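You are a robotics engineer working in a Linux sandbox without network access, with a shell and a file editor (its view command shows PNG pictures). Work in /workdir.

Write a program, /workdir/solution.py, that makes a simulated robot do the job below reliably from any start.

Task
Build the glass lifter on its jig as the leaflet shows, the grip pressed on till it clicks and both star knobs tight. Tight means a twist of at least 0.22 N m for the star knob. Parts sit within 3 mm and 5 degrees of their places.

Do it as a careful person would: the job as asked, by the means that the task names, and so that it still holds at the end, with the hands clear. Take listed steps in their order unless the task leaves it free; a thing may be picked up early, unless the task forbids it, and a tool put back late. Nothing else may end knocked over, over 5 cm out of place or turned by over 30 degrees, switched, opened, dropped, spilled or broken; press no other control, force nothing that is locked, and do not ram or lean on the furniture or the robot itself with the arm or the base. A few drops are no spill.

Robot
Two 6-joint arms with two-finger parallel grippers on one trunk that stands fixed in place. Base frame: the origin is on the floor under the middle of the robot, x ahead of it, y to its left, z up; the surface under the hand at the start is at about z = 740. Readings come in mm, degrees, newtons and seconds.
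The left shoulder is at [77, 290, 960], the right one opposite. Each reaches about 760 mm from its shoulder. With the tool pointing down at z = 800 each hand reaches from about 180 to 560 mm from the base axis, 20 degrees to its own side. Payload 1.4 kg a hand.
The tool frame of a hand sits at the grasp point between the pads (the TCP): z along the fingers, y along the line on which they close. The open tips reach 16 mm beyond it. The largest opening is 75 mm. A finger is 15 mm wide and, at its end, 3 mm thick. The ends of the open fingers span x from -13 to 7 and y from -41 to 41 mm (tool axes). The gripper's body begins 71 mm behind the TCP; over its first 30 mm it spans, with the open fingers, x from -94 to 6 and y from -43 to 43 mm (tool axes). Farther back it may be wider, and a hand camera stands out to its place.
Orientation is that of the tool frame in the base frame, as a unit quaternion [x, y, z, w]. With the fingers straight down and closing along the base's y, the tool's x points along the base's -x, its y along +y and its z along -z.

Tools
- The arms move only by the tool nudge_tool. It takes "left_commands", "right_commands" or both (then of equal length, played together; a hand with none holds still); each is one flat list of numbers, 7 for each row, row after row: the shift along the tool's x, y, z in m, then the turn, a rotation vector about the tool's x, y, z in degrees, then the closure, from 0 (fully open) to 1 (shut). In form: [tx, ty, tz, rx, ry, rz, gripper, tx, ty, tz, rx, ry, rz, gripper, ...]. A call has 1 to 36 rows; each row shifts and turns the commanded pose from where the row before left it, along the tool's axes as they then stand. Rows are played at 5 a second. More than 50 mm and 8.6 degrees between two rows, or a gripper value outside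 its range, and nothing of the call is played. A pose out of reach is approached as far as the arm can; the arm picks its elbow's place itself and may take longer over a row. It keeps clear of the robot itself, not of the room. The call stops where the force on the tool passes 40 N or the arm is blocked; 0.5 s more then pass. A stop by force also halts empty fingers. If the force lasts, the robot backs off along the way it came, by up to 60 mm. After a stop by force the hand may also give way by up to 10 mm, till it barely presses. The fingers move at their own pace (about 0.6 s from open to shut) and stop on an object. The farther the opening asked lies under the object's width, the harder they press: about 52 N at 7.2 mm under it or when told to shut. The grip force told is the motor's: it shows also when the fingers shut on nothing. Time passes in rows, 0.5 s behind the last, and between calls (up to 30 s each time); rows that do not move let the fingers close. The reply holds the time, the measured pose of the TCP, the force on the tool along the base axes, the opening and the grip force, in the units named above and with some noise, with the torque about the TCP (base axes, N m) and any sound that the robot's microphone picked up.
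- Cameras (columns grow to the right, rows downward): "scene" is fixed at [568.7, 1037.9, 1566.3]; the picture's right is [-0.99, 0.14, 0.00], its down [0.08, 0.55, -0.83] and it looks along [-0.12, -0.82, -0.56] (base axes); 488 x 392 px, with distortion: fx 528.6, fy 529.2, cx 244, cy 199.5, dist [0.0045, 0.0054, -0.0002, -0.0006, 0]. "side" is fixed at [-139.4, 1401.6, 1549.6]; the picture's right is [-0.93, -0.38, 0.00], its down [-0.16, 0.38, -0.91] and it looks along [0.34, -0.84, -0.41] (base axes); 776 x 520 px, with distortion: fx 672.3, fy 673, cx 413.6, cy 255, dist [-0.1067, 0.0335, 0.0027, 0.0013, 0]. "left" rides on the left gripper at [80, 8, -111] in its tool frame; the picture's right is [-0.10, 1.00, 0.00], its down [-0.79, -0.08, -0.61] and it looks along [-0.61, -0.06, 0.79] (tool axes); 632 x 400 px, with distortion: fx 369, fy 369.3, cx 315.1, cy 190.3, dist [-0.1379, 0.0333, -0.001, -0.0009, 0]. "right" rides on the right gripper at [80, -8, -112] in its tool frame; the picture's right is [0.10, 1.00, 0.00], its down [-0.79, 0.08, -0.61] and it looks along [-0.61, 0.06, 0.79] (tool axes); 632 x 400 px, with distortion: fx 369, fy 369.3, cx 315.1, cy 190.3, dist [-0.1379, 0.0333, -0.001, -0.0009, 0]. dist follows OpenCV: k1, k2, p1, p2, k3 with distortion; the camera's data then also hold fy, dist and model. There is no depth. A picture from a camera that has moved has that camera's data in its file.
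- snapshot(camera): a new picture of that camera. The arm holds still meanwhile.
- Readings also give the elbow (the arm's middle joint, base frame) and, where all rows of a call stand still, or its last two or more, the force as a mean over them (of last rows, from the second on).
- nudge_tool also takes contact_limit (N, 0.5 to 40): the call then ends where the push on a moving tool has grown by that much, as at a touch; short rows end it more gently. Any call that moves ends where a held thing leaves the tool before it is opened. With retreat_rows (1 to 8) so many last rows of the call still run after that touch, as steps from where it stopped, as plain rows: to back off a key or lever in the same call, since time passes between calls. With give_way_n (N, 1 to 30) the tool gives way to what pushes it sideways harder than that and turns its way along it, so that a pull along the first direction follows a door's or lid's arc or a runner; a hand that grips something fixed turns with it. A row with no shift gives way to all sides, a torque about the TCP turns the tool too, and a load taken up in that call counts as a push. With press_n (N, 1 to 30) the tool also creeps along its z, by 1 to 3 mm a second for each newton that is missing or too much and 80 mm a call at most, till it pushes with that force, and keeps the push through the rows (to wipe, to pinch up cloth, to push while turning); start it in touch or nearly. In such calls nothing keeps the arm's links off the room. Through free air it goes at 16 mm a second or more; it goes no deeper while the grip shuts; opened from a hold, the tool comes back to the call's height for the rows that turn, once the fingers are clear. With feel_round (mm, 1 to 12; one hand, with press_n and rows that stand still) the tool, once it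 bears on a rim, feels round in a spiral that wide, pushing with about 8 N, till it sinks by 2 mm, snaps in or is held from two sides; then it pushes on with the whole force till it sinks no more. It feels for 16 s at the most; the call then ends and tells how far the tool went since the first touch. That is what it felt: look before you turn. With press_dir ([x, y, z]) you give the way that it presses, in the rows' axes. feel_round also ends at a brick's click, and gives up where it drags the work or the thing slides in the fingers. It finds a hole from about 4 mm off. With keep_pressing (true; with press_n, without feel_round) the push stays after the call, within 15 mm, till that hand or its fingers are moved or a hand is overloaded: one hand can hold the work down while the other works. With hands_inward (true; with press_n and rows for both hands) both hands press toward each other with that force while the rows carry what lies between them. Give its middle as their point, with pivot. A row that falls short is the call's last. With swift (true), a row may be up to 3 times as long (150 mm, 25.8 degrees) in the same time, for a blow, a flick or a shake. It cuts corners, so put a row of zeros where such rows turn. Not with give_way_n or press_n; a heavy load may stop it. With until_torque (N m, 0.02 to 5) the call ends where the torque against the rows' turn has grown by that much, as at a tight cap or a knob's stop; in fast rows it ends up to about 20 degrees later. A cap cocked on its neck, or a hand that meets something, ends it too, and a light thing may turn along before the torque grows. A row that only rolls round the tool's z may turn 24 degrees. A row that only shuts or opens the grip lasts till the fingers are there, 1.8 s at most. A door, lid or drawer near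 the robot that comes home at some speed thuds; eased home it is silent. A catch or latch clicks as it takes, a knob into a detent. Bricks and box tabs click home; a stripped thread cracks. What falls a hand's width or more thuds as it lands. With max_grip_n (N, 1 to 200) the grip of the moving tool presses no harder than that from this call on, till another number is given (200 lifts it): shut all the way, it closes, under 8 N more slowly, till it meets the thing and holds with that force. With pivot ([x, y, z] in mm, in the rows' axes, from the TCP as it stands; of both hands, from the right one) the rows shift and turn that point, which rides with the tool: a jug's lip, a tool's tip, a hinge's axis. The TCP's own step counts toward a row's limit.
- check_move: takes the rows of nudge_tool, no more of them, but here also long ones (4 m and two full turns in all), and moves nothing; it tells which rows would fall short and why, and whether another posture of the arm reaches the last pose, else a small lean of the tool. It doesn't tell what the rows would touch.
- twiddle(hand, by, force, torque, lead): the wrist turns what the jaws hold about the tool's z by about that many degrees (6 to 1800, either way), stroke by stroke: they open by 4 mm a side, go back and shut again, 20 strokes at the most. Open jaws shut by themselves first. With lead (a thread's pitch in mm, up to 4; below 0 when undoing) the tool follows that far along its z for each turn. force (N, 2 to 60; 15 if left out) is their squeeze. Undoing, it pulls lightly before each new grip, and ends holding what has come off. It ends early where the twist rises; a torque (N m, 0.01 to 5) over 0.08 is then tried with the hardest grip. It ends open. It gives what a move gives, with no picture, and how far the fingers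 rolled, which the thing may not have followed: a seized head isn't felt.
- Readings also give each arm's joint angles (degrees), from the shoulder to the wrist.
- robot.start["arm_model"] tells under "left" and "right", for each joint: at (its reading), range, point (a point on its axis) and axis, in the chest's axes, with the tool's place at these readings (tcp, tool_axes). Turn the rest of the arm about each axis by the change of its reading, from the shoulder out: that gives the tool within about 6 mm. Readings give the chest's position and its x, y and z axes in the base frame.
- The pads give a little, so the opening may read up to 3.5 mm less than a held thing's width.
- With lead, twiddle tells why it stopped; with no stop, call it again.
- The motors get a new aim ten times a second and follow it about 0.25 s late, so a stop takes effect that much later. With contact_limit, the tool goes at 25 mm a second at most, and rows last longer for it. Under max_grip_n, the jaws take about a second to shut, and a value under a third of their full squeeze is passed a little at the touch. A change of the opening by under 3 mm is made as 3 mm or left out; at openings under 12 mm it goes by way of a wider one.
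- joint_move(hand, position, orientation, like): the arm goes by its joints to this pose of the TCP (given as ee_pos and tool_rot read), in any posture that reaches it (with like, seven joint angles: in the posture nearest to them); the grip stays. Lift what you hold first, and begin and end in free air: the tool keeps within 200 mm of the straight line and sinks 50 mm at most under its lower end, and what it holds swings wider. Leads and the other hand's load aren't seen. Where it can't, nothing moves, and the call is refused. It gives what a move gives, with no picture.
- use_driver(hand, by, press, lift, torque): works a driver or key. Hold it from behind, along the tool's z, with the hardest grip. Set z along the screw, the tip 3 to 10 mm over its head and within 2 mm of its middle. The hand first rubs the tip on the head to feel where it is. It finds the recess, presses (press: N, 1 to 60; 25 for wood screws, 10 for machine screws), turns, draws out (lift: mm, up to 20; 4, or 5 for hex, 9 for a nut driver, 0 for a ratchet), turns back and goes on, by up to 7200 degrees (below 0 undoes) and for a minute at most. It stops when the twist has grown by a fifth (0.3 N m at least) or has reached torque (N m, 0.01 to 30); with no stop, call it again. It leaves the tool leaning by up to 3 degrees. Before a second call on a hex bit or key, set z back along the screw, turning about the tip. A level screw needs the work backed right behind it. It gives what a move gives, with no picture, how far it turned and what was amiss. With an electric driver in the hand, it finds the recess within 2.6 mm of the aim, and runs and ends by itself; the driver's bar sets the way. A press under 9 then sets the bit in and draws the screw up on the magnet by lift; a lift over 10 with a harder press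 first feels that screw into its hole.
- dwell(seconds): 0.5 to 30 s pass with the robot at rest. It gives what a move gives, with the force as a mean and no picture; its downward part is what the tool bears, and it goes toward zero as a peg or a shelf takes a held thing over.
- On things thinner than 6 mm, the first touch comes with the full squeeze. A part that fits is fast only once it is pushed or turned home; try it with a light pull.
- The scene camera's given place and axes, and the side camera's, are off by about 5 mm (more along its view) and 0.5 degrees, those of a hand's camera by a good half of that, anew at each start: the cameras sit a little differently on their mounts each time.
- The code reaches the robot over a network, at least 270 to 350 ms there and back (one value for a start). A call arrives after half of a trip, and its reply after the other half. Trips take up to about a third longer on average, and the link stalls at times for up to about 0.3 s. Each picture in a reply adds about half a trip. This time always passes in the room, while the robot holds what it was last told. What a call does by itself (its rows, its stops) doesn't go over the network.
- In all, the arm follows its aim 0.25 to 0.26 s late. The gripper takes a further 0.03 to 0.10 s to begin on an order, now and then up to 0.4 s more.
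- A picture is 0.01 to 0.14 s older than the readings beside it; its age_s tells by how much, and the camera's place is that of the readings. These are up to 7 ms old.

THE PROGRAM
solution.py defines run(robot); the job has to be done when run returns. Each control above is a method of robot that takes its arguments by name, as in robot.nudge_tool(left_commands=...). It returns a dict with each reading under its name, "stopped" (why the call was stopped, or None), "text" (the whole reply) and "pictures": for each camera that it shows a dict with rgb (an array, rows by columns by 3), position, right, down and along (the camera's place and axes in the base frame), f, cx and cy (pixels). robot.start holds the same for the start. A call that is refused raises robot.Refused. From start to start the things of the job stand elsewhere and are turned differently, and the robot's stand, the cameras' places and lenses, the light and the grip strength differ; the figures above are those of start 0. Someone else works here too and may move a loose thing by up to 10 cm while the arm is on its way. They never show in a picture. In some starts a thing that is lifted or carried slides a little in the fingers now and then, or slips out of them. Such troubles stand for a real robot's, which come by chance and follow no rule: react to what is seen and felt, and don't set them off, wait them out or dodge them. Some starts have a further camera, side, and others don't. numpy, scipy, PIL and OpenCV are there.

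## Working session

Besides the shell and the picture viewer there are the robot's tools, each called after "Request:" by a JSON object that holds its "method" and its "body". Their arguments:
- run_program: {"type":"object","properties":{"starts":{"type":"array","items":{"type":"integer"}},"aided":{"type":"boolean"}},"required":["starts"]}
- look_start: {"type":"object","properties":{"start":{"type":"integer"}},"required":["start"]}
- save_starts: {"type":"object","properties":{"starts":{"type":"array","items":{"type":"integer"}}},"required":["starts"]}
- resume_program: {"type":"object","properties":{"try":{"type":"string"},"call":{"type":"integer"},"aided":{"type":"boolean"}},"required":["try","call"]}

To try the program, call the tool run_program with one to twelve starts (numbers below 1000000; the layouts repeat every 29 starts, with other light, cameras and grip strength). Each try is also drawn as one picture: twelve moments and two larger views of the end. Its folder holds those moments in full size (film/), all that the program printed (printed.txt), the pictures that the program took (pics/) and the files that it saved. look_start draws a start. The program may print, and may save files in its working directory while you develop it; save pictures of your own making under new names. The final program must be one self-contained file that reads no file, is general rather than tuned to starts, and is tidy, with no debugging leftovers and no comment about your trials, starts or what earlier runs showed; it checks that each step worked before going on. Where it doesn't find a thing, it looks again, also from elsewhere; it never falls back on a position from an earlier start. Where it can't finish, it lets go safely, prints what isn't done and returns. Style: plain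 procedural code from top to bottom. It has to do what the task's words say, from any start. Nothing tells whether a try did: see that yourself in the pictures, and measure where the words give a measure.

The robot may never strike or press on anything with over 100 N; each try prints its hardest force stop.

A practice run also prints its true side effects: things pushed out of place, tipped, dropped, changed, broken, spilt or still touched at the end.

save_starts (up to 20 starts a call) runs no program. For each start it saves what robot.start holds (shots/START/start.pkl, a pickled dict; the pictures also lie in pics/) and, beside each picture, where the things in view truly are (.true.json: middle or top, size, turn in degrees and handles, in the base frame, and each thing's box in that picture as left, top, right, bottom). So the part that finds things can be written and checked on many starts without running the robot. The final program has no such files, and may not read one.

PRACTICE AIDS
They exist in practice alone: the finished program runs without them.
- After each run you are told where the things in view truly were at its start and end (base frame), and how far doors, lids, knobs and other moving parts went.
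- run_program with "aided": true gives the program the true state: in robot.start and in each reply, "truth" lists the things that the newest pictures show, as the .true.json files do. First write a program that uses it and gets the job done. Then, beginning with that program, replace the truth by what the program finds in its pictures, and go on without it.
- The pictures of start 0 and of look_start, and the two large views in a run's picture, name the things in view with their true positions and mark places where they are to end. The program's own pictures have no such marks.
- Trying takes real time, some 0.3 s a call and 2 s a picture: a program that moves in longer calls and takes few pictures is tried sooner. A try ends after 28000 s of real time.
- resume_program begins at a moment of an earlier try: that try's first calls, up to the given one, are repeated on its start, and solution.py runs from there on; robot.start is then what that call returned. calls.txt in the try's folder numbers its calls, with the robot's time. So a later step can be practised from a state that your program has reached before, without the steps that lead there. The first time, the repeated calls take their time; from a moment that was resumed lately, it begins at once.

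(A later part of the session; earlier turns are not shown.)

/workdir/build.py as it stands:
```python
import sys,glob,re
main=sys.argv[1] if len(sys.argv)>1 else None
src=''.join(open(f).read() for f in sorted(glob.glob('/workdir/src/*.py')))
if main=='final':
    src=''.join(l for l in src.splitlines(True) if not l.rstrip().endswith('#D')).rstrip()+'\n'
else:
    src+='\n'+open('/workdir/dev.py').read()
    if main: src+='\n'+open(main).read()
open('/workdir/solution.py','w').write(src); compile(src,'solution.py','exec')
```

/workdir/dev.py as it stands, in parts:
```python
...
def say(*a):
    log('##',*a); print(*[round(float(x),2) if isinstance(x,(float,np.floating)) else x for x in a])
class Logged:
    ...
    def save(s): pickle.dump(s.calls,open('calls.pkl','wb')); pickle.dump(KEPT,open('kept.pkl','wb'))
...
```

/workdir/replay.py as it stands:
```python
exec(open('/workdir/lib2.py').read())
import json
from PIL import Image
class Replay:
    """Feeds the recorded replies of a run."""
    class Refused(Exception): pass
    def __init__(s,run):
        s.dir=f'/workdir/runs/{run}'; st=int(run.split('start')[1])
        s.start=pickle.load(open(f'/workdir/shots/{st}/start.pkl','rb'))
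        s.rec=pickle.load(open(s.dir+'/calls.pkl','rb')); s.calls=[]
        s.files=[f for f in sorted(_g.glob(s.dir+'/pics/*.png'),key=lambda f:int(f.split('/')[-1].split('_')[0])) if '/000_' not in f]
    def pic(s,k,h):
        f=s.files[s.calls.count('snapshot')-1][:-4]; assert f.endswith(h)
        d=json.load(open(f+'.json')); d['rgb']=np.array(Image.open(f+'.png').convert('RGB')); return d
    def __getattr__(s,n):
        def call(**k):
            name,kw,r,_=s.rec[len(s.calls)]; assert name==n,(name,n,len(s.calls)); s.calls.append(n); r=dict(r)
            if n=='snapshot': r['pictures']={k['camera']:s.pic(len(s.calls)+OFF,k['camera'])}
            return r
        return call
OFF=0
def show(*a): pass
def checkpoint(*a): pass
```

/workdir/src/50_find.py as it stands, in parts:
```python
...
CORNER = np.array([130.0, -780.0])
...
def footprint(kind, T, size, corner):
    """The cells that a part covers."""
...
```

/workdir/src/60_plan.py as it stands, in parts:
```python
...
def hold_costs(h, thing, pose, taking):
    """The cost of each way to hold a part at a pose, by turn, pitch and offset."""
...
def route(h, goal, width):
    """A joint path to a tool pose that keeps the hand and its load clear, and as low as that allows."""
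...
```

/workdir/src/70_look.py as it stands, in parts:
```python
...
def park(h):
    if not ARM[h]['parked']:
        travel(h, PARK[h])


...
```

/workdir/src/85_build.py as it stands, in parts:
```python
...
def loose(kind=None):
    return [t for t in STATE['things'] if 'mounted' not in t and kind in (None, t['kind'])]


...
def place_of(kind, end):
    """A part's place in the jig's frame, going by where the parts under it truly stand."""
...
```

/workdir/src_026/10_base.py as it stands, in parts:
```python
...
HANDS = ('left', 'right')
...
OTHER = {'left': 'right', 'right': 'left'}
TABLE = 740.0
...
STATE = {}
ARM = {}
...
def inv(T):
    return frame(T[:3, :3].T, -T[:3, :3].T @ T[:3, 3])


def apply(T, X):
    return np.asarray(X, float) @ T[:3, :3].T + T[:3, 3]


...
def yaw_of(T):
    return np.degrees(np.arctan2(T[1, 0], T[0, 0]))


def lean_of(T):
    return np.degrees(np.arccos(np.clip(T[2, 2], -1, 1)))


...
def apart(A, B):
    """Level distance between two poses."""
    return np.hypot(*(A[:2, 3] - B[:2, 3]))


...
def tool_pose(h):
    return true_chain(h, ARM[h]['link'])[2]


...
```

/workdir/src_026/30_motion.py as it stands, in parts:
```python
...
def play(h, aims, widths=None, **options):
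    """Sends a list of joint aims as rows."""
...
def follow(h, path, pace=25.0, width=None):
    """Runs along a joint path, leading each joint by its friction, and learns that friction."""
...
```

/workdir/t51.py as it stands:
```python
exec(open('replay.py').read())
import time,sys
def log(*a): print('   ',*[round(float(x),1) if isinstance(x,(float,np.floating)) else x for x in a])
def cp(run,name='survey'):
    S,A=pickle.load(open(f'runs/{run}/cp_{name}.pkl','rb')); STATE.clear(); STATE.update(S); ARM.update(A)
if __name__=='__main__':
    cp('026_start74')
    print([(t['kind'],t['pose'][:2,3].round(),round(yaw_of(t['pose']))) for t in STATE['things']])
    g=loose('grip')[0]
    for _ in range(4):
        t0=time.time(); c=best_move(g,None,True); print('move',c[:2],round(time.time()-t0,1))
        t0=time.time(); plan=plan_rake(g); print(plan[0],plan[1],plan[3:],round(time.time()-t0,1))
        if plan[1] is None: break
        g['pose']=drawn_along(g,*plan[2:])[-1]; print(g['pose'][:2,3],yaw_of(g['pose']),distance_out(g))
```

```bash
cd /workdir && for r in runs/026_*; do echo -n "$r: "; grep -E "checkpoint" $r/log.txt | awk '{printf "%s:%s/%d ", $4,$1,$2}'; echo; done; cat m_d.py
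```

```text
runs/026_start58: survey:30/86 gather:39/143 pad0:70/206 pad1:100/274 spring0:124/330 slip137:137/359 slip164:164/430 
runs/026_start61: survey:30/85 gather:43/147 pad0:71/215 pad1:102/292 spring0:124/349 spring1:148/408 body0:182/480 slip192:192/512 grip0:241/629 clicked:252/662 knob0:284/751 tight0:396/1103 knob1:446/1207 tight1:558/1562 
runs/026_start62: survey:30/85 gather:30/85 pad0:57/176 pad1:82/235 spring0:106/285 spring1:127/337 body0:150/396 grip0:175/462 clicked:187/487 knob0:225/568 tight0:333/904 knob1:373/986 tight1:476/1311 
runs/026_start63: survey:30/86 gather:30/86 pad0:61/181 pad1:84/242 spring0:105/292 spring1:130/349 body0:159/416 grip0:184/479 clicked:193/499 knob0:229/574 tight0:346/939 knob1:400/1045 tight1:492/1351 
runs/026_start66: survey:30/86 gather:30/86 pad0:61/181 pad1:86/242 spring0:107/292 spring1:131/349 body0:156/411 grip0:217/553 clicked:227/576 knob0:276/672 tight0:385/1006 knob1:430/1099 tight1:537/1437 
runs/026_start68: survey:30/88 gather:30/88 pad0:54/181 pad1:85/253 spring0:125/328 spring1:152/388 body0:175/448 grip0:226/563 clicked:239/591 knob0:276/672 tight0:375/994 knob1:416/1078 tight1:515/1404 
runs/026_start69: survey:30/87 gather:30/87 pad0:54/170 pad1:94/254 spring0:116/303 spring1:145/368 body0:165/420 
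runs/026_start71: survey:30/86 gather:30/86 pad0:50/162 pad1:82/231 spring0:100/280 spring1:124/338 body0:150/400 grip0:192/498 clicked:203/521 knob0:249/612 tight0:335/911 knob1:374/985 tight1:475/1320 
runs/026_start72: survey:30/89 gather:30/89 pad0:52/170 pad1:77/233 spring0:107/297 spring1:133/358 body0:165/427 grip0:379/945 clicked:388/966 knob0:421/1038 tight0:534/1401 knob1:601/1536 tight1:752/1973 
runs/026_start74: survey:30/88 gather:44/161 pad0:79/244 pad1:109/318 spring0:128/366 spring1:164/443 body0:188/507 
runs/026_start76: survey:30/85 gather:43/151 pad0:77/222 slip90:90/256 pad1:131/351 spring0:167/421 spring1:194/484 body0:226/552 grip0:692/1620 clicked:706/1648 knob0:751/1739 tight0:895/2145 knob1:936/2230 tight1:1033/2553 
runs/026_start77: survey:30/86 gather:30/86 pad0:56/178 pad1:82/240 spring0:105/294 spring1:130/353 body0:163/437 grip0:200/526 clicked:211/551 knob0:263/653 tight0:516/1245 knob1:615/1469 tight1:730/1822 
_begin=begin
def begin(robot): _begin(robot); STATE['screw']=False
_run=run
def run(robot):
    robot=Logged(robot)
    try: _run(robot); say('time',STATE['reply']['time'])
    except Exception: say(traceback.format_exc()[-700:])
    robot.save()
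```

```bash
cd /workdir && grep -E "placed|plan|slip|lay aside|look " runs/026_start72/log.txt | awk '$1>165 && $1<380' | cut -c1-170; echo; grep -E "strokes|knob [0-9]|tighten" runs/026_start77/log.txt | awk '$1>260 && $1<520' | cut -c1-130 | head -70
```

```text
167  440.1 right look grip [ 2.21 -3.12  0.1   0.14 -0.64 -0.08] 1.0 114
169  443.9 right look grip [-0.34 -1.78  1.32  0.2  -0.33 -0.49] 0.97 76
185  485.5 right look grip [ 3.88  2.09  0.41  0.1  -0.32 -0.12] 1.0 92
185  485.5 plan grip 0 0.7 right 8.0 False
187  490.1 right look grip [-0.38 -1.16  1.25 -0.1  -0.58  0.13] 0.99 110
189  493.6 right look grip [-1.2  -1.68  2.19 -0.13 -0.45  0.2 ] 0.98 112
214  557.5 grip placed [ 0.5  1.3  0.8  4.7 -2.3 -1.7] 0.83 90
214  557.5 plan grip 0 0.89 right 8.0 False
216  564.0 right look grip [ 2.67 -0.58  2.12 -2.01 -0.2   1.2 ] 0.92 81
218  567.6 right look grip [ 1.64 -0.31  2.54 -3.92 -0.49  1.32] 0.91 101
241  622.7 grip placed [ 0.5  1.1  1.1  4.8 -2.7 -2. ] 0.81 88
241  622.7 plan grip 0 0.89 right 8.0 False
243  629.3 right look grip [ 3.14 -0.78  2.05 -3.56  0.03  1.51] 0.92 81
245  632.9 right look grip [ 0.92 -0.46  2.08 -4.56 -0.01  1.78] 0.89 101
294  758.7 grip placed [ 0.5  1.6  0.9  2.4 -2.9 -2.2] 0.56 60
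294  758.7 plan grip 0 0.89 right 8.0 False
296  765.2 right look grip [ 3.35 -0.34  3.25 -1.35  1.64  1.92] 0.91 81
298  768.7 right look grip [-0.05 -1.34  2.59 -1.61  0.73  2.27] 0.9 103
336  858.0 grip placed [ 0.5  1.1  1.4  3.3 -3.6 -2.7] 0.64 68
336  858.0 plan grip 0 0.89 right 8.0 False
338  864.3 right look grip [ 3.63  0.81  2.96 -1.97  0.76  2.43] 0.89 80
340  867.7 right look grip [-0.22 -0.92  2.5  -2.93  1.11  2.84] 0.91 104
379  945.2 grip placed [ 0.2  0.5 -0.6  0.   0.8  0.5] 0.96 107

263  653.0 strokes left 23 371.57 77.14
265  658.1 left knob 0 [120.64   0.63  41.03] 0.0 0.93
271  676.0 left knob 1 [120.49   0.89  40.83] 0.83 0.92
277  692.0 left knob 2 [120.23   0.94  40.4 ] 0.1 0.88
282  706.1 left knob 3 [120.23   1.21  40.32] 0.97 0.92
288  721.9 left knob 4 [120.15   1.24  40.03] 0.85 0.9
297  741.7 left knob 5 [120.12   1.15  39.67] 1.53 0.92
304  759.1 left knob 6 [120.14   0.95  39.3 ] 0.5 0.94
313  779.1 left knob 7 [120.1    0.9   39.09] 1.34 0.94
318  793.1 left knob 8 [120.14   0.72  38.76] 0.96 0.9
323  807.1 left knob 9 [120.14   1.12  38.69] 1.09 0.91
332  827.3 left knob 10 [120.16   1.26  38.48] 0.7 0.92
341  847.1 left knob 11 [120.08   1.46  38.32] -0.24 0.9
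347  862.9 left knob 12 [120.11   1.09  37.87] 1.16 0.94
354  879.9 left knob 13 [120.03   1.41  37.82] 0.27 0.91
361  897.0 left knob 14 [119.82   0.83  37.16] 1.61 0.95
370  916.8 left knob 15 [119.85   1.41  37.29] 0.46 0.95
378  935.3 left knob 16 [120.02   0.74  36.64] 0.99 0.94
386  953.8 left knob 17 [119.87   1.22  36.55] 1.01 0.94
391  967.9 left knob 18 [119.94   1.46  36.39] 1.76 0.94
399  986.3 left knob 19 [119.87   1.79  36.29] 0.46 0.93
406 1003.6 left knob 20 [119.93   1.44  35.82] 1.31 0.97
412 1019.4 left knob 21 [119.84   1.77  35.74] 0.34 0.95
419 1036.4 left knob 22 [119.91   1.92  35.58] 3.6 0.94
426 1053.5 left knob 23 [119.99   1.49  34.99] 1.92 0.95
433 1070.6 left knob 24 [119.94   1.72  34.99] 1.09 0.9
439 1086.7 left knob 25 [120.06   1.45  34.47] 1.89 0.94
447 1105.2 left knob 26 [120.03   2.3   34.65] 0.17 0.93
456 1125.5 left knob 27 [115.81   3.21  35.55] -25.71 0.28
460 1133.8 left tighten 0.5 0.98 0.05 39.9
461 1135.5 left tighten 0.65 1.81 0.05 39.9
462 1137.1 left tighten 0.8 1.47 0.1 39.9
463 1138.8 left tighten 0.95 2.31 0.13 39.9
464 1140.6 left tighten 1.1 3.18 0.1 39.9
465 1142.2 left tighten 1.25 3.88 0.13 39.9
466 1143.9 left tighten 1.25 3.95 0.12 39.9
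467 1145.6 left tighten 1.25 4.1 0.14 39.9
468 1147.3 left tighten 1.25 4.37 0.15 39.9
469 1149.0 left tighten 1.25 4.29 0.12 39.9
470 1150.6 left tighten 1.25 4.66 0.1 39.9
474 1156.9 left knob 28 [119.94   1.51  33.88] 0.0 0.94
483 1177.1 left knob 29 [119.91   1.71  33.76] 1.89 0.91
492 1197.2 left knob 30 [119.97   1.96  33.79] 3.91 0.93
500 1215.5 left knob 31 [119.97   2.03  33.77] 24.18 0.94
506 1226.5 left tighten 0.5 0.24 0.18 39.7
507 1228.3 left tighten 0.65 0.31 0.34 39.7
508 1229.9 left tighten 0.8 0.34 0.35 39.7
509 1231.6 left tighten 0.95 0.5 0.47 39.7
510 1233.2 left tighten 1.1 0.74 0.53 39.7
511 1235.0 left tighten 1.25 1.13 0.6 39.7
512 1236.7 left tighten 1.25 1.07 0.64 39.7
```

```bash
cd /workdir && cat > m_e.py <<'E'
DROPS={}
_travel=travel
def travel(h,goal,width=None):
    arm=ARM[h]; t=arm['held']
    if t and DROPS.get(t['kind']) and 'bound for' in t and apart(goal,t['bound for'])<90:
        s=DROPS[t['kind']].pop()
        park(OTHER[h]); arm['parked']=False
        path=route(h,goal,arm['asked'])
        n=int(s*len(path))
        if n>1: follow(h,path[:n],16,arm['asked'])
        say('DROP',t['kind'],round(s,2),apply(inv(STATE['jig']),(tool_pose(h)@arm['in hand'])[:3,3]).round())
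        arm['held']=None
        play(h,[arm['aim']]*4,[arm['hold width']+8]*4)
        arm['held']=t
        play(h,[arm['aim']]*7,[0]*7)
    return _travel(h,goal,width)
def screw_down(knob): pass
_run=run
def run(robot):
    rng=np.random.default_rng(int(abs(sum(robot.start['left_ee_pos'])*10+sum(robot.start['right_force'])*1000)))
    for kind in rng.choice(['pad','spring','spring','body','grip','grip','knob','knob'],3,replace=False):
        DROPS.setdefault(str(kind),[]).append(min(1.0,rng.uniform(0.2,1.15)))
    robot=Logged(robot)
    try: _run(robot); say('time',STATE['reply']['time'])
    except Exception: say(traceback.format_exc()[-700:])
    robot.save()
E
python build.py m_e.py
```

```text
(no output)
```

Request:
{"method": "run_program", "body": {"starts": [87,88,89,91,92,95,97,98,100,102,103,106]}}

```text
start 87: the program ran to its end; ended at 1120 s after 481 calls; force stops 0; side effects: none; picture: runs/027_start87/film.png
truly, at the start (base frame, mm): suction pad middle [486.0, 279.0, 763.0], turned 152.0 degrees; coil spring middle [663.0, -29.0, 747.0], turned 39.0 degrees; suction pad middle [426.0, -283.0, 763.0], turned -28.0 degrees; coil spring middle [581.0, -114.0, 747.0], turned 134.0 degrees; lifter body middle [362.0, -1.0, 766.0], turned -95.0 degrees; handle grip middle [637.0, -402.0, 747.0], turned 67.0 degrees; star knob middle [606.0, 180.0, 749.0], turned -167.0 degrees; star knob middle [481.0, -453.0, 749.0], turned 27.0 degrees
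truly, at the end (base frame, mm): suction pad middle [505.0, 96.0, 775.0], turned 90.0 degrees; coil spring middle [505.0, 88.0, 766.0], turned 84.0 degrees; suction pad middle [504.0, -157.0, 775.0], turned -89.0 degrees; coil spring middle [502.0, -151.0, 766.0], turned 127.0 degrees; lifter body middle [504.0, -31.0, 785.0], turned -90.0 degrees; handle grip middle [504.0, -31.0, 805.0], turned 89.0 degrees; star knob middle [505.0, 90.0, 801.0], turned -92.0 degrees; star knob middle [504.0, -151.0, 801.0], turned -22.0 degrees
DROP pad 0.47 [-203.   42.   26.]
slipped pad 6.5 [ 418.26 -286.36  794.71] [ 457.72 -239.85  805.5 ]
awry [ 4.81  0.31 25.87 -0.61 -7.98  1.15] 0.89
DROP spring 1.0 [-118.    4.   75.]
slipped spring 0.8 [ 572.43 -119.19  783.66] [ 492.35 -154.58  847.73]
found spring [ 500.99 -156.42  761.19] 4.94
DROP grip 0.5 [-175.  -50.   41.]
slipped grip 0.0 [ 530.14 -383.37  787.85] [ 546.43 -235.38  813.33]
found grip tipped [ 564.85 -196.91  740.25] 0.47
The glass lifter is built: the grip has clicked and both knobs are tight.
time 1120.3

start 88: the program ran to its end; ended at 887 s after 355 calls; force stops 0; side effects: none; picture: runs/027_start88/film.png
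truly, at the start (base frame, mm): suction pad middle [370.0, 319.0, 763.0], turned 58.0 degrees; coil spring middle [212.0, 264.0, 747.0], turned -41.0 degrees; suction pad middle [288.0, -269.0, 763.0], turned 2.0 degrees; coil spring middle [272.0, -393.0, 747.0], turned 162.0 degrees; lifter body middle [263.0, 14.0, 766.0], turned -99.0 degrees; handle grip middle [516.0, -210.0, 747.0], turned 118.0 degrees; star knob middle [531.0, 153.0, 749.0], turned -173.0 degrees; star knob middle [370.0, -429.0, 749.0], turned 107.0 degrees; leaflet middle [690.0, 65.0, 873.0], turned -94.0 degrees
truly, at the end (base frame, mm): suction pad middle [404.0, 97.0, 775.0], turned 90.0 degrees; coil spring middle [404.0, 91.0, 766.0], turned 5.0 degrees; suction pad middle [405.0, -157.0, 775.0], turned -91.0 degrees; coil spring middle [405.0, -152.0, 766.0], turned 165.0 degrees; lifter body middle [404.0, -30.0, 785.0], turned -90.0 degrees; handle grip middle [404.0, -30.0, 805.0], turned -90.0 degrees; star knob middle [404.0, 90.0, 801.0], turned 103.0 degrees; star knob middle [405.0, -151.0, 801.0], turned 120.0 degrees
DROP pad 0.49 [-191.   59.   32.]
slipped pad 0.0 [ 291.63 -267.67  794.33] [ 348.38 -220.6   809.39]
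found pad [ 346.08 -223.65  751.39] 14.67
slipped pad 0.0 [364.98 314.86 791.25] [402.38 111.46 811.07]
found pad [396.26 213.92 740.6 ] 2.57
slipped body 0.0 [263.47  12.   810.12] [280.     1.75 849.68]
found body [255.71  11.91 740.2 ] 0.27
DROP grip 0.46 [-90. -49.  79.]
slipped grip 0.0 [ 534.39 -198.73  786.45] [ 455.05 -119.96  849.68]
found grip [ 451.61 -118.34  763.24] 27.67
The glass lifter is built: the grip has clicked and both knobs are tight.
time 886.5

start 89: the program ran to its end; ended at 808 s after 338 calls; force stops 0; side effects: none; picture: runs/027_start89/film.png
truly, at the start (base frame, mm): suction pad middle [283.0, 141.0, 763.0], turned -110.0 degrees; coil spring middle [508.0, -67.0, 747.0], turned 102.0 degrees; suction pad middle [269.0, -454.0, 763.0], turned -91.0 degrees; coil spring middle [504.0, -427.0, 747.0], turned -16.0 degrees; lifter body middle [252.0, -152.0, 766.0], turned -85.0 degrees; handle grip middle [429.0, -647.0, 747.0], turned 2.0 degrees; star knob middle [443.0, 148.0, 749.0], turned 62.0 degrees; star knob middle [513.0, -262.0, 749.0], turned 72.0 degrees; leaflet middle [691.0, -219.0, 873.0], turned -92.0 degrees
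truly, at the end (base frame, mm): suction pad middle [405.0, -55.0, 775.0], turned 90.0 degrees; coil spring middle [403.0, -62.0, 766.0], turned 73.0 degrees; suction pad middle [404.0, -308.0, 775.0], turned -90.0 degrees; coil spring middle [403.0, -303.0, 766.0], turned -46.0 degrees; lifter body middle [404.0, -181.0, 785.0], turned -90.0 degrees; handle grip middle [404.0, -181.0, 805.0], turned 90.0 degrees; star knob middle [405.0, -62.0, 801.0], turned 59.0 degrees; star knob middle [404.0, -301.0, 801.0], turned 59.0 degrees
DROP pad 0.75 [-177.   26.   29.]
slipped pad 6.3 [ 268.67 -454.48  795.24] [ 372.87 -360.83  806.64]
awry [ 6.09  0.3  23.5  -0.69 -7.35  1.52] 0.88
DROP grip 0.4 [-283.  -96.   47.]
slipped grip 0.0 [ 423.91 -652.57  782.81] [ 495.47 -469.59  817.71]
found grip [ 497.71 -464.17  739.75] 0.62
DROP knob 0.68 [183. -20.  44.]
slipped knob 0.0 [442.8  140.42 786.12] [423.95  -2.06 817.76]
found knob [424.     0.72 751.91] 0.3
The glass lifter is built: the grip has clicked and both knobs are tight.
time 807.4

start 91: the program ran to its end; ended at 943 s after 390 calls; force stops 0; side effects: none; picture: runs/027_start91/film.png
truly, at the start (base frame, mm): suction pad middle [322.0, 336.0, 763.0], turned -139.0 degrees; coil spring middle [597.0, 110.0, 747.0], turned -178.0 degrees; suction pad middle [324.0, -245.0, 763.0], turned -84.0 degrees; coil spring middle [550.0, -147.0, 747.0], turned 5.0 degrees; lifter body middle [301.0, 1.0, 766.0], turned -84.0 degrees; handle grip middle [436.0, -439.0, 747.0], turned 6.0 degrees; star knob middle [514.0, 320.0, 749.0], turned -49.0 degrees; star knob middle [518.0, -318.0, 749.0], turned -130.0 degrees
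truly, at the end (base frame, mm): suction pad middle [455.0, 96.0, 775.0], turned 90.0 degrees; coil spring middle [453.0, 90.0, 766.0], turned -162.0 degrees; suction pad middle [454.0, -156.0, 775.0], turned -90.0 degrees; coil spring middle [453.0, -150.0, 766.0], turned -8.0 degrees; lifter body middle [454.0, -30.0, 785.0], turned -90.0 degrees; handle grip middle [454.0, -30.0, 805.0], turned -90.0 degrees; star knob middle [455.0, 90.0, 801.0], turned -50.0 degrees; star knob middle [454.0, -150.0, 801.0], turned -147.0 degrees
DROP grip 0.87 [-46. -23.  77.]
slipped grip 0.0 [ 438.44 -432.52  787.11] [472.27 -72.11 845.86]
found grip tipped [552.6  -83.65 739.83] 0.19
DROP grip 0.33 [-386.   -9.   38.]
slipped grip 0.0 [ 375.2  -528.28  786.85] [ 467.68 -409.66  808.53]
found grip [ 469.27 -406.37  739.35] 0.91
DROP knob 0.47 [256. -49.  36.]
slipped knob 0.0 [500.56 327.2  783.64] [494.91 234.84 810.25]
found knob [492.34 231.88 739.91] 0.18
The glass lifter is built: the grip has clicked and both knobs are tight.
time 942.6

start 92: the program ran to its end; ended at 849 s after 343 calls; force stops 0; side effects: none; picture: runs/027_start92/film.png
truly, at the start (base frame, mm): suction pad middle [351.0, 194.0, 763.0], turned 135.0 degrees; coil spring middle [534.0, 307.0, 747.0], turned -175.0 degrees; suction pad middle [283.0, -368.0, 763.0], turned -22.0 degrees; coil spring middle [480.0, -370.0, 747.0], turned 65.0 degrees; lifter body middle [316.0, -105.0, 766.0], turned -85.0 degrees; handle grip middle [387.0, -514.0, 747.0], turned -125.0 degrees; star knob middle [473.0, 188.0, 749.0], turned 52.0 degrees; star knob middle [578.0, -356.0, 749.0], turned 79.0 degrees; leaflet middle [733.0, -31.0, 873.0], turned -89.0 degrees
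truly, at the end (base frame, mm): suction pad middle [454.0, -3.0, 775.0], turned 90.0 degrees; coil spring middle [453.0, -9.0, 766.0], turned 155.0 degrees; suction pad middle [454.0, -255.0, 775.0], turned -90.0 degrees; coil spring middle [454.0, -249.0, 766.0], turned 43.0 degrees; lifter body middle [454.0, -128.0, 785.0], turned -90.0 degrees; handle grip middle [454.0, -128.0, 805.0], turned -90.0 degrees; star knob middle [454.0, -9.0, 801.0], turned 39.0 degrees; star knob middle [454.0, -249.0, 801.0], turned 91.0 degrees
DROP pad 0.7 [-172.   49.   38.]
slipped pad 0.0 [ 280.98 -365.42  795.49] [ 406.17 -301.18  814.17]
found pad [ 399.14 -305.5   752.36] 2.84
DROP spring 1.0 [-118.   -4.   64.]
slipped spring 0.0 [ 479.19 -370.57  784.7 ] [ 458.72 -249.81  834.94]
found spring [ 456.07 -249.29  757.85] 3.66
DROP grip 0.8 [-69.  -9.  99.]
slipped grip 0.0 [ 390.73 -517.08  787.6 ] [ 465.25 -202.64  869.43]
found grip [ 554.91 -232.72  746.14] 6.16
The glass lifter is built: the grip has clicked and both knobs are tight.
time 848.7

start 95: the program ran to its end; ended at 2511 s after 757 calls; force stops 0; side effects: none; picture: runs/027_start95/film.png
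truly, at the start (base frame, mm): suction pad middle [316.0, 276.0, 763.0], turned 47.0 degrees; coil spring middle [546.0, 285.0, 747.0], turned -21.0 degrees; suction pad middle [336.0, -334.0, 763.0], turned 152.0 degrees; coil spring middle [479.0, -493.0, 747.0], turned -25.0 degrees; lifter body middle [317.0, -43.0, 766.0], turned -88.0 degrees; handle grip middle [491.0, -366.0, 747.0], turned -72.0 degrees; star knob middle [396.0, 166.0, 749.0], turned 94.0 degrees; star knob middle [577.0, -262.0, 749.0], turned 119.0 degrees; leaflet middle [728.0, -70.0, 873.0], turned -89.0 degrees
truly, at the end (base frame, mm): suction pad middle [454.0, 47.0, 775.0], turned 90.0 degrees; coil spring middle [453.0, 41.0, 766.0], turned -21.0 degrees; suction pad middle [455.0, -205.0, 775.0], turned -90.0 degrees; coil spring middle [453.0, -199.0, 766.0], turned -42.0 degrees; lifter body middle [454.0, -79.0, 785.0], turned -90.0 degrees; handle grip middle [454.0, -79.0, 805.0], turned 90.0 degrees; star knob middle [454.0, 123.0, 758.0], turned 169.0 degrees; star knob middle [577.0, -262.0, 749.0], turned 119.0 degrees
DROP pad 0.85 [146.   9.  39.]
slipped pad 6.5 [312.73 191.39 793.96] [446.75  56.76 815.48]
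awry [ 2.7  -0.68 30.2   1.79 -0.37 -0.56] 0.9
slipped pad 6.5 [ 341.25 -342.8   766.81] [ 342.61 -343.02  793.84]
awry [-0.59  0.18 20.94 -0.09  0.78 -0.07] 0.99
slipped grip 0.0 [ 488.42 -372.73  785.54] [ 478.42 -317.31  826.41]
found grip [ 479.23 -328.99  739.13] 0.72
slipped grip 28.6 [454.68 -85.78 847.55] [454.68 -85.78 847.55]
awry [  3.88   0.14  -3.52   2.83 -17.38   0.6 ] 0.75
DROP knob 1.0 [130.   1.  70.]
slipped knob 0.0 [403.65 158.41 785.03] [456.7   41.12 842.31]
found knob [447.15 117.89 741.26] 21.32
Not finished: a knob does not go into its place. Not mounted: knob, knob.
time 2510.9

start 97: the program ran to its end; ended at 389 s after 132 calls; force stops 0; side effects: none; picture: runs/027_start97/film.png
truly, at the start (base frame, mm): suction pad middle [320.0, 242.0, 763.0], turned -34.0 degrees; coil spring middle [566.0, 73.0, 747.0], turned 112.0 degrees; suction pad middle [324.0, -384.0, 763.0], turned 154.0 degrees; coil spring middle [337.0, -282.0, 747.0], turned -72.0 degrees; lifter body middle [310.0, -54.0, 766.0], turned -95.0 degrees; handle grip middle [641.0, -349.0, 747.0], turned -41.0 degrees; star knob middle [456.0, 171.0, 749.0], turned -86.0 degrees; star knob middle [434.0, -537.0, 749.0], turned 147.0 degrees
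truly, at the end (base frame, mm): suction pad middle [456.0, 46.0, 775.0], turned 90.0 degrees; coil spring middle [566.0, 73.0, 747.0], turned 112.0 degrees; suction pad middle [454.0, -207.0, 775.0], turned -89.0 degrees; coil spring middle [433.0, -218.0, 766.0], turned -73.0 degrees; lifter body middle [310.0, -54.0, 766.0], turned -95.0 degrees; handle grip middle [503.0, -425.0, 747.0], turned -57.0 degrees; star knob middle [456.0, 171.0, 749.0], turned -86.0 degrees; star knob middle [434.0, -537.0, 749.0], turned 147.0 degrees
DROP spring 0.83 [-138.   20.   86.]
slipped spring 0.0 [ 334.84 -284.24  787.48] [ 429.02 -220.9   857.18]
found spring [ 435.37 -231.41  749.53] 16.73
Not finished: a spring lies out of reach. Not mounted: spring, spring, body, grip, knob, knob.
time 388.5

start 98: the program ran to its end; ended at 902 s after 342 calls; force stops 0; side effects: none; picture: runs/027_start98/film.png
truly, at the start (base frame, mm): suction pad middle [378.0, 249.0, 763.0], turned 175.0 degrees; coil spring middle [532.0, 191.0, 747.0], turned -163.0 degrees; suction pad middle [321.0, -450.0, 763.0], turned -142.0 degrees; coil spring middle [659.0, -401.0, 747.0], turned -169.0 degrees; lifter body middle [367.0, -80.0, 766.0], turned -90.0 degrees; handle grip middle [575.0, -348.0, 747.0], turned -123.0 degrees; star knob middle [630.0, 322.0, 749.0], turned -10.0 degrees; star knob middle [456.0, -427.0, 749.0], turned -140.0 degrees
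truly, at the end (base frame, mm): suction pad middle [504.0, 46.0, 775.0], turned 90.0 degrees; coil spring middle [504.0, 40.0, 766.0], turned -146.0 degrees; suction pad middle [505.0, -208.0, 775.0], turned -90.0 degrees; coil spring middle [503.0, -201.0, 766.0], turned -153.0 degrees; lifter body middle [504.0, -81.0, 785.0], turned -90.0 degrees; handle grip middle [504.0, -81.0, 805.0], turned -90.0 degrees; star knob middle [504.0, 39.0, 801.0], turned -58.0 degrees; star knob middle [505.0, -201.0, 801.0], turned 163.0 degrees
DROP pad 0.5 [-278.   57.   30.]
slipped pad 0.0 [ 331.71 -437.9   798.26] [ 445.56 -346.66  808.74]
found pad [ 444.4  -352.77  740.24] 0.27
DROP body 0.69 [ 5. 39. 89.]
slipped body 0.0 [363.2  -74.01 814.42] [458.95 -67.44 883.76]
found body [387.69 -64.7  744.84] 5.59
DROP knob 0.62 [-242.    6.   43.]
slipped knob 0.0 [ 444.6  -493.22  788.11] [ 497.29 -310.86  813.97]
found knob [ 496.39 -306.51  740.24] 0.3
The glass lifter is built: the grip has clicked and both knobs are tight.
time 902.2

start 100: the program ran to its end; ended at 562 s after 206 calls; force stops 0; side effects: none; picture: runs/027_start100/film.png
truly, at the start (base frame, mm): suction pad middle [322.0, 203.0, 763.0], turned 62.0 degrees; coil spring middle [551.0, 84.0, 747.0], turned -63.0 degrees; suction pad middle [284.0, -413.0, 763.0], turned -164.0 degrees; coil spring middle [526.0, -173.0, 747.0], turned 126.0 degrees; lifter body middle [261.0, -101.0, 766.0], turned 96.0 degrees; handle grip middle [472.0, -438.0, 747.0], turned 146.0 degrees; star knob middle [497.0, -23.0, 749.0], turned 170.0 degrees; star knob middle [414.0, -570.0, 749.0], turned 79.0 degrees
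truly, at the end (base frame, mm): suction pad middle [405.0, -2.0, 775.0], turned 90.0 degrees; coil spring middle [404.0, -8.0, 766.0], turned -95.0 degrees; suction pad middle [406.0, -256.0, 775.0], turned -90.0 degrees; coil spring middle [405.0, -251.0, 766.0], turned 170.0 degrees; lifter body middle [405.0, -129.0, 787.0], turned 90.0 degrees; handle grip middle [472.0, -438.0, 747.0], turned 146.0 degrees; star knob middle [497.0, -23.0, 749.0], turned 170.0 degrees; star knob middle [414.0, -570.0, 749.0], turned 79.0 degrees
DROP pad 0.9 [-140.    4.   32.]
slipped pad 6.4 [ 272.65 -415.55  794.24] [ 384.21 -276.03  808.57]
awry [-0.06  0.11 25.5  -0.03 -0.69 -0.22] 0.98
DROP body 0.32 [ 29. 122.  50.]
slipped body 0.0 [ 252.07 -103.19  813.56] [ 272.03 -107.3   843.56]
found body [ 254.92 -102.34  740.93] 0.37
Not finished: a grip lies out of reach. Not mounted: grip, knob, knob.
time 562.1

start 102: the program ran to its end; ended at 394 s after 134 calls; force stops 0; side effects: none; picture: runs/027_start102/film.png
truly, at the start (base frame, mm): suction pad middle [372.0, 185.0, 763.0], turned 174.0 degrees; coil spring middle [568.0, -50.0, 747.0], turned 178.0 degrees; suction pad middle [335.0, -498.0, 763.0], turned -102.0 degrees; coil spring middle [584.0, -314.0, 747.0], turned -116.0 degrees; lifter body middle [312.0, -85.0, 766.0], turned -85.0 degrees; handle grip middle [459.0, -402.0, 747.0], turned 96.0 degrees; star knob middle [564.0, 245.0, 749.0], turned -93.0 degrees; star knob middle [371.0, -389.0, 749.0], turned 86.0 degrees
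truly, at the end (base frame, mm): suction pad middle [456.0, -3.0, 775.0], turned 91.0 degrees; coil spring middle [568.0, -50.0, 747.0], turned 178.0 degrees; suction pad middle [456.0, -257.0, 775.0], turned -90.0 degrees; coil spring middle [512.0, -279.0, 759.0], turned -116.0 degrees; lifter body middle [312.0, -85.0, 766.0], turned -85.0 degrees; handle grip middle [459.0, -402.0, 747.0], turned 96.0 degrees; star knob middle [564.0, 245.0, 749.0], turned -93.0 degrees; star knob middle [371.0, -389.0, 749.0], turned 86.0 degrees
DROP spring 0.31 [-169.  -95.   53.]
slipped spring 0.0 [ 567.94 -317.37  782.34] [ 536.67 -301.9   824.44]
found spring [ 541.36 -302.42  740.03] 0.06
DROP spring 0.46 [-150.  -59.   65.]
slipped spring 0.0 [ 537.96 -302.14  785.95] [ 502.   -282.55  836.53]
found spring [ 513.02 -284.25  740.29] 0.55
Not finished: a spring lies out of reach. Not mounted: spring, spring, body, grip, knob, knob.
time 393.9

start 103: the program ran to its end; ended at 455 s after 170 calls; force stops 0; side effects: none; picture: runs/027_start103/film.png
truly, at the start (base frame, mm): suction pad middle [417.0, 344.0, 763.0], turned 179.0 degrees; coil spring middle [495.0, 193.0, 747.0], turned 9.0 degrees; suction pad middle [429.0, -367.0, 763.0], turned 90.0 degrees; coil spring middle [352.0, -458.0, 747.0], turned 18.0 degrees; lifter body middle [350.0, -121.0, 766.0], turned -92.0 degrees; handle grip middle [771.0, -378.0, 747.0], turned 27.0 degrees; star knob middle [647.0, 263.0, 749.0], turned 79.0 degrees; star knob middle [676.0, -484.0, 749.0], turned -123.0 degrees
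truly, at the end (base frame, mm): suction pad middle [505.0, 46.0, 775.0], turned 90.0 degrees; coil spring middle [495.0, 193.0, 747.0], turned 9.0 degrees; suction pad middle [505.0, -204.0, 775.0], turned -90.0 degrees; coil spring middle [487.0, -238.0, 766.0], turned 25.0 degrees; lifter body middle [350.0, -121.0, 766.0], turned -92.0 degrees; handle grip middle [766.0, -324.0, 747.0], turned 44.0 degrees; star knob middle [647.0, 263.0, 749.0], turned 79.0 degrees; star knob middle [676.0, -484.0, 749.0], turned -123.0 degrees
DROP spring 0.83 [-158.   12.   89.]
slipped spring 0.0 [ 334.72 -454.1   786.15] [ 470.76 -234.96  860.09]
found spring tipped [ 754.81 -287.4   739.66] 0.04
Not finished: a spring lies out of reach. Not mounted: spring, spring, body, grip, knob, knob.
time 454.6

start 106: the program ran to its end; ended at 1364 s after 444 calls; force stops 0; side effects: lift knob0 on the floor; picture: runs/027_start106/film.png
truly, at the start (base frame, mm): suction pad middle [454.0, 238.0, 763.0], turned 11.0 degrees; coil spring middle [556.0, 159.0, 747.0], turned -68.0 degrees; suction pad middle [500.0, -378.0, 763.0], turned -92.0 degrees; coil spring middle [359.0, -399.0, 747.0], turned -9.0 degrees; lifter body middle [387.0, -62.0, 766.0], turned -88.0 degrees; handle grip middle [448.0, -509.0, 747.0], turned -61.0 degrees; star knob middle [601.0, 291.0, 749.0], turned 163.0 degrees; star knob middle [657.0, -129.0, 749.0], turned 16.0 degrees
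truly, at the end (base frame, mm): suction pad middle [556.0, 48.0, 775.0], turned 91.0 degrees; coil spring middle [555.0, 42.0, 766.0], turned -36.0 degrees; suction pad middle [556.0, -206.0, 775.0], turned -91.0 degrees; coil spring middle [555.0, -200.0, 766.0], turned -115.0 degrees; lifter body middle [557.0, -79.0, 785.0], turned 90.0 degrees; handle grip middle [557.0, -79.0, 805.0], turned 90.0 degrees; star knob middle [862.0, 369.0, 9.0], turned 117.0 degrees; star knob middle [657.0, -129.0, 749.0], turned 16.0 degrees
DROP spring 0.23 [-287.  159.   50.]
slipped spring 0.0 [ 350.36 -397.04  787.22] [ 383.92 -365.86  820.46]
found spring [ 384.72 -367.58  739.99] 0.3
DROP grip 0.81 [-66.  -2. 105.]
slipped grip 0.0 [ 444.05 -510.44  790.91] [ 545.05 -146.27  875.51]
found grip [ 592.36 -131.26  758.06] 0.12
slipped grip 24.5 [ 547.14 -115.32  841.11] [ 547.14 -115.32  841.11]
awry [-9.36 -0.08  1.69  0.42 62.23 -1.03] 0.71
DROP knob 0.93 [131.   0.  63.]
slipped knob 0.0 [576.43 293.24 778.18] [536.84  55.96 835.42]
Not finished: a knob cannot be found. Not mounted: knob, knob.
time 1364.1
```

```bash
cd /workdir; cp -r src src_027; cat lg.sh; grep -vE "follow miss|pulse|route" runs/027_start100/log.txt | cut -c1-190 | sed -n '1,22p'; echo ...; grep -vE "follow miss|pulse|route" runs/027_start100/log.txt | cut -c1-190 | tail -32
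```

```text
#!/bin/bash
# lg.sh run from to pattern
awk -v a=$2 -v b=$3 '$1>=a && $1<=b' runs/$1/log.txt | grep -E "${4:-.}" | grep -v "follow miss\|pulse\|checkpoint" | sed 's/np.float64//g; s/  */ /g; s/\[ /[/g' | cut -c1-${5:-130}
 17   51.0 left mount [-1.34 -1.79 -1.32 -0.04  0.27 -0.11] [1.   0.95 0.95 1.   0.97 1.   1.  ]
 30   89.4 right mount [ 2.14 -1.77 -1.15 -0.17  0.03  0.27] [1.   1.   0.97 1.   1.   1.   1.  ]
 30   89.4 jig left [ 401.38 -119.03  745.07] 0.99 366 0.94
 30   89.4 jig right [ 413.13 -125.27  755.2 ] 0.96 339 0.98
 30   89.4 jig left [589.13 535.72 781.25] 0.45 96 0.62
 30   89.4 jig left [554.41 594.53 721.44] 0.43 103 0.72
 30   89.4 jig left [ 401.86 -121.01  748.6 ] 0.97 121 0.39
 30   89.4 jig left [ 401.81 -120.12  745.56] 0.97 250 0.8
 30   89.4 jig left [ 397.96 -126.36  747.47] 0.95 126 0.43
 30   89.4 jig right [ 127.05 -565.56  771.6 ] 0.31 91 0.82
 30   89.4 jig right [ 407.36 -139.08  743.79] 1.0 93 0.28
 30   89.4 jig right [409.85 -68.65 757.95] 0.61 93 0.46
 30   89.4 jig right [ 411.86 -124.92  752.83] 1.0 193 0.58
 30   89.4 jig right [ 409.4  -127.18  752.42] 1.0 216 0.67
 30   89.4 stock pad [(array([ 271., -418.]), np.float64(3.1)), (array([317., 191.]), np.float64(1.7))]
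 30   89.4 stock spring [(array([546.,  71.]), np.float32(12.9)), (array([ 513., -184.]), np.float32(8.9))]
 30   89.4 stock body [(array([ 250., -104.]), np.float64(5.2))]
 30   89.4 stock grip [(array([ 452., -449.]), np.float32(5.4)), (array([ 142., -109.]), np.float64(0.4))]
 30   89.4 stock knob [(array([490., -34.]), np.float32(8.3)), (array([ 390., -578.]), np.float32(2.5))]
 30   89.4 checkpoint survey
 30   89.4 checkpoint gather
 30   89.4 plan pad -1 0.3 right 0.0 False
...
175  471.6 spotted body [ 254.92 -102.34  740.93] 0.37 0.96 1.35
175  471.6 ## found body [ 254.92 -102.34  740.93] 0.37
175  471.6 plan body 0 0.98 right 0.0 False
178  487.7 right look body [-2.47  0.45  0.84 -0.03 -0.95 -0.62] 0.92 168
180  491.5 recheck poor body 0.19 30 0.0
180  491.5 right look body [92.59 32.22  2.52  0.06 -0.45  0.9 ] 0.78 149
180  491.5 plan body 0 1.26 right 0.0 False
182  499.4 right look body [-1.09 -3.81 -1.1   0.07 -0.73 -1.28] 0.94 175
184  503.4 right look body [-0.5  -2.52  0.94  0.05 -0.74 -1.09] 0.96 186
186  510.0 right closed 21.6 error [ 0.55 -0.2  -0.32  0.23 -0.09 -0.15] after [ 0.49 -0.1  -0.32  0.23 -0.09 -0.17]
188  513.0 right held body 21.6 [ 0.14  0.17 -0.9   0.3   0.1   0.03] 0.99 61
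188  513.0 right best turn 0.34
190  519.1 right held body 21.6 [-0.03  0.01  0.1   0.01 -0.05 -0.01] 0.99 61
190  519.1 right jig [ 1.36  0.63  1.88  0.02 -0.26  0.11] 1.0 60
190  519.1 right work [0. 0. 0. 0. 0. 0.] 0.0 0
190  519.1 right bring 0 [  0.81   0.5  -30.69   0.25   0.13   0.6 ]
193  525.2 right held body 21.6 [-0.03  0.01  0.06  0.01 -0.03 -0.01] 1.0 62
193  525.2 right jig [ 1.36 -0.07  2.47  0.03 -0.24  0.03] 1.0 57
193  525.2 right work [0. 0. 0. 0. 0. 0.] 0.0 0
193  525.2 right bring 1 [-1.64 -0.9  -4.11 -0.12  0.58  0.02]
199  533.5 right held body 21.6 [-0.03  0.01  0.05  0.01 -0.02 -0.01] 1.0 62
199  533.5 right jig [ 1.36  0.34  1.44  0.02 -0.16 -0.03] 1.0 56
199  533.5 right work [0. 0. 0. 0. 0. 0.] 0.0 0
199  533.5 right bring 2 [-0.15  0.26  0.02  0.2  -0.1  -0.04]
200  538.9 right insert [-0.89 -0.2  -3.74  0.02  0.18 -0.04] [0.1, -0.8, 1.7]
201  540.8 right pressed [ 0.08 -0.74 -2.38 -0.14 -0.06 -0.03] [0.2, 0.5, 2.3]
205  551.5 right jig [ 2.66  0.6   0.49  0.12 -0.19  0.2 ] 0.87 223
205  551.5 right work [-0.14  0.18 -0.   -0.    0.    0.02] 0.26 40
205  551.5 body placed [-0.2  0.1  0.8  0.2  0.6 -0.1] 0.93 420
205  551.5 checkpoint body0
205  551.5 plan grip 0 inf None None False
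206  562.1 ## time 562.1
```

View /workdir/runs/027_start100/film.png

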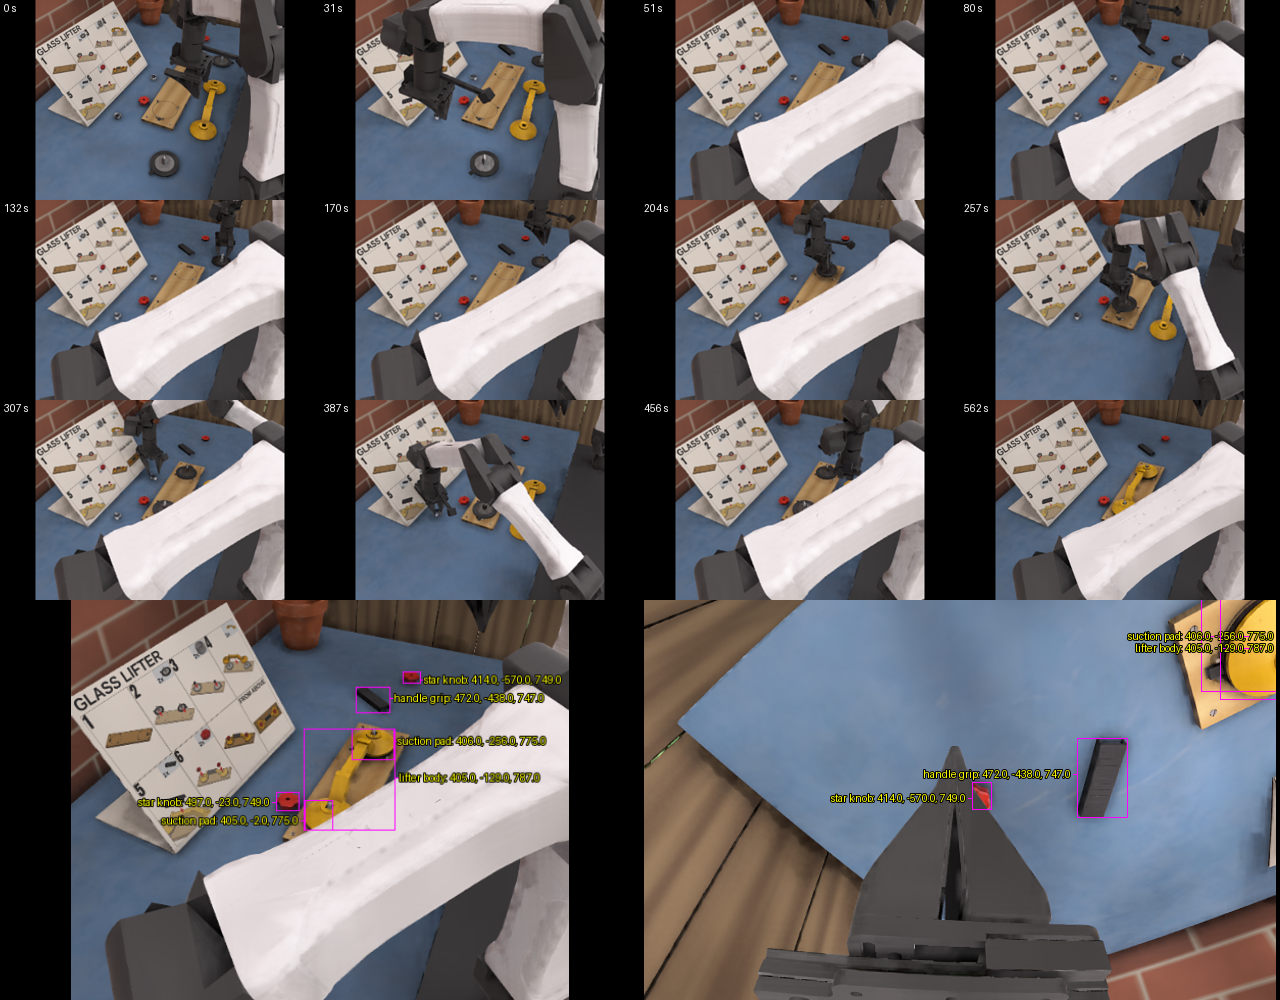

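```bash
cd /workdir && cat > t52.py <<'E'
exec(open('t51.py').read().split("if __name__")[0])
cp('027_start100','body0')
for t in STATE['things']: print(t['kind'],t['pose'][:3,3].round(),round(yaw_of(t['pose'])),round(lean_of(t['pose']),1),'mounted' in t)
g=loose('grip')[0]
for h in HANDS: print(h,hold_costs(h,g,g['pose'],True).min(),hold_costs(h,g,STATE['jig']@place_of('grip',0),False).min())
im=np.dstack([STATE['bare']*120,(STATE['room']-TABLE).clip(0,255),0*STATE['bare']]).astype(np.uint8)
for t in STATE['things']+[dict(kind='jig',pose=STATE['jig'])]: im[...,2]+=footprint(t['kind'],t['pose'],im.shape[:2],CORNER)*80
cv2.imwrite('tmp/m.png',im[::-1,::-1])
E
python t52.py
```

```text
pad [ 390. -258.  752.] -92 0.0 True
pad [397. -18. 752.] 88 0.0 True
spring [397. -18. 758.] 88 0.0 True
spring [ 390. -258.  758.] -92 0.0 True
body [ 394. -138.  759.] 88 0.0 True
grip [ 452. -448.  738.] 145 0.0 False
knob [488. -33. 740.] -23 0.0 False
knob [ 390. -577.  740.] -13 0.0 False
left inf 0.40677287691241526
right inf 0.22566986678768147
```

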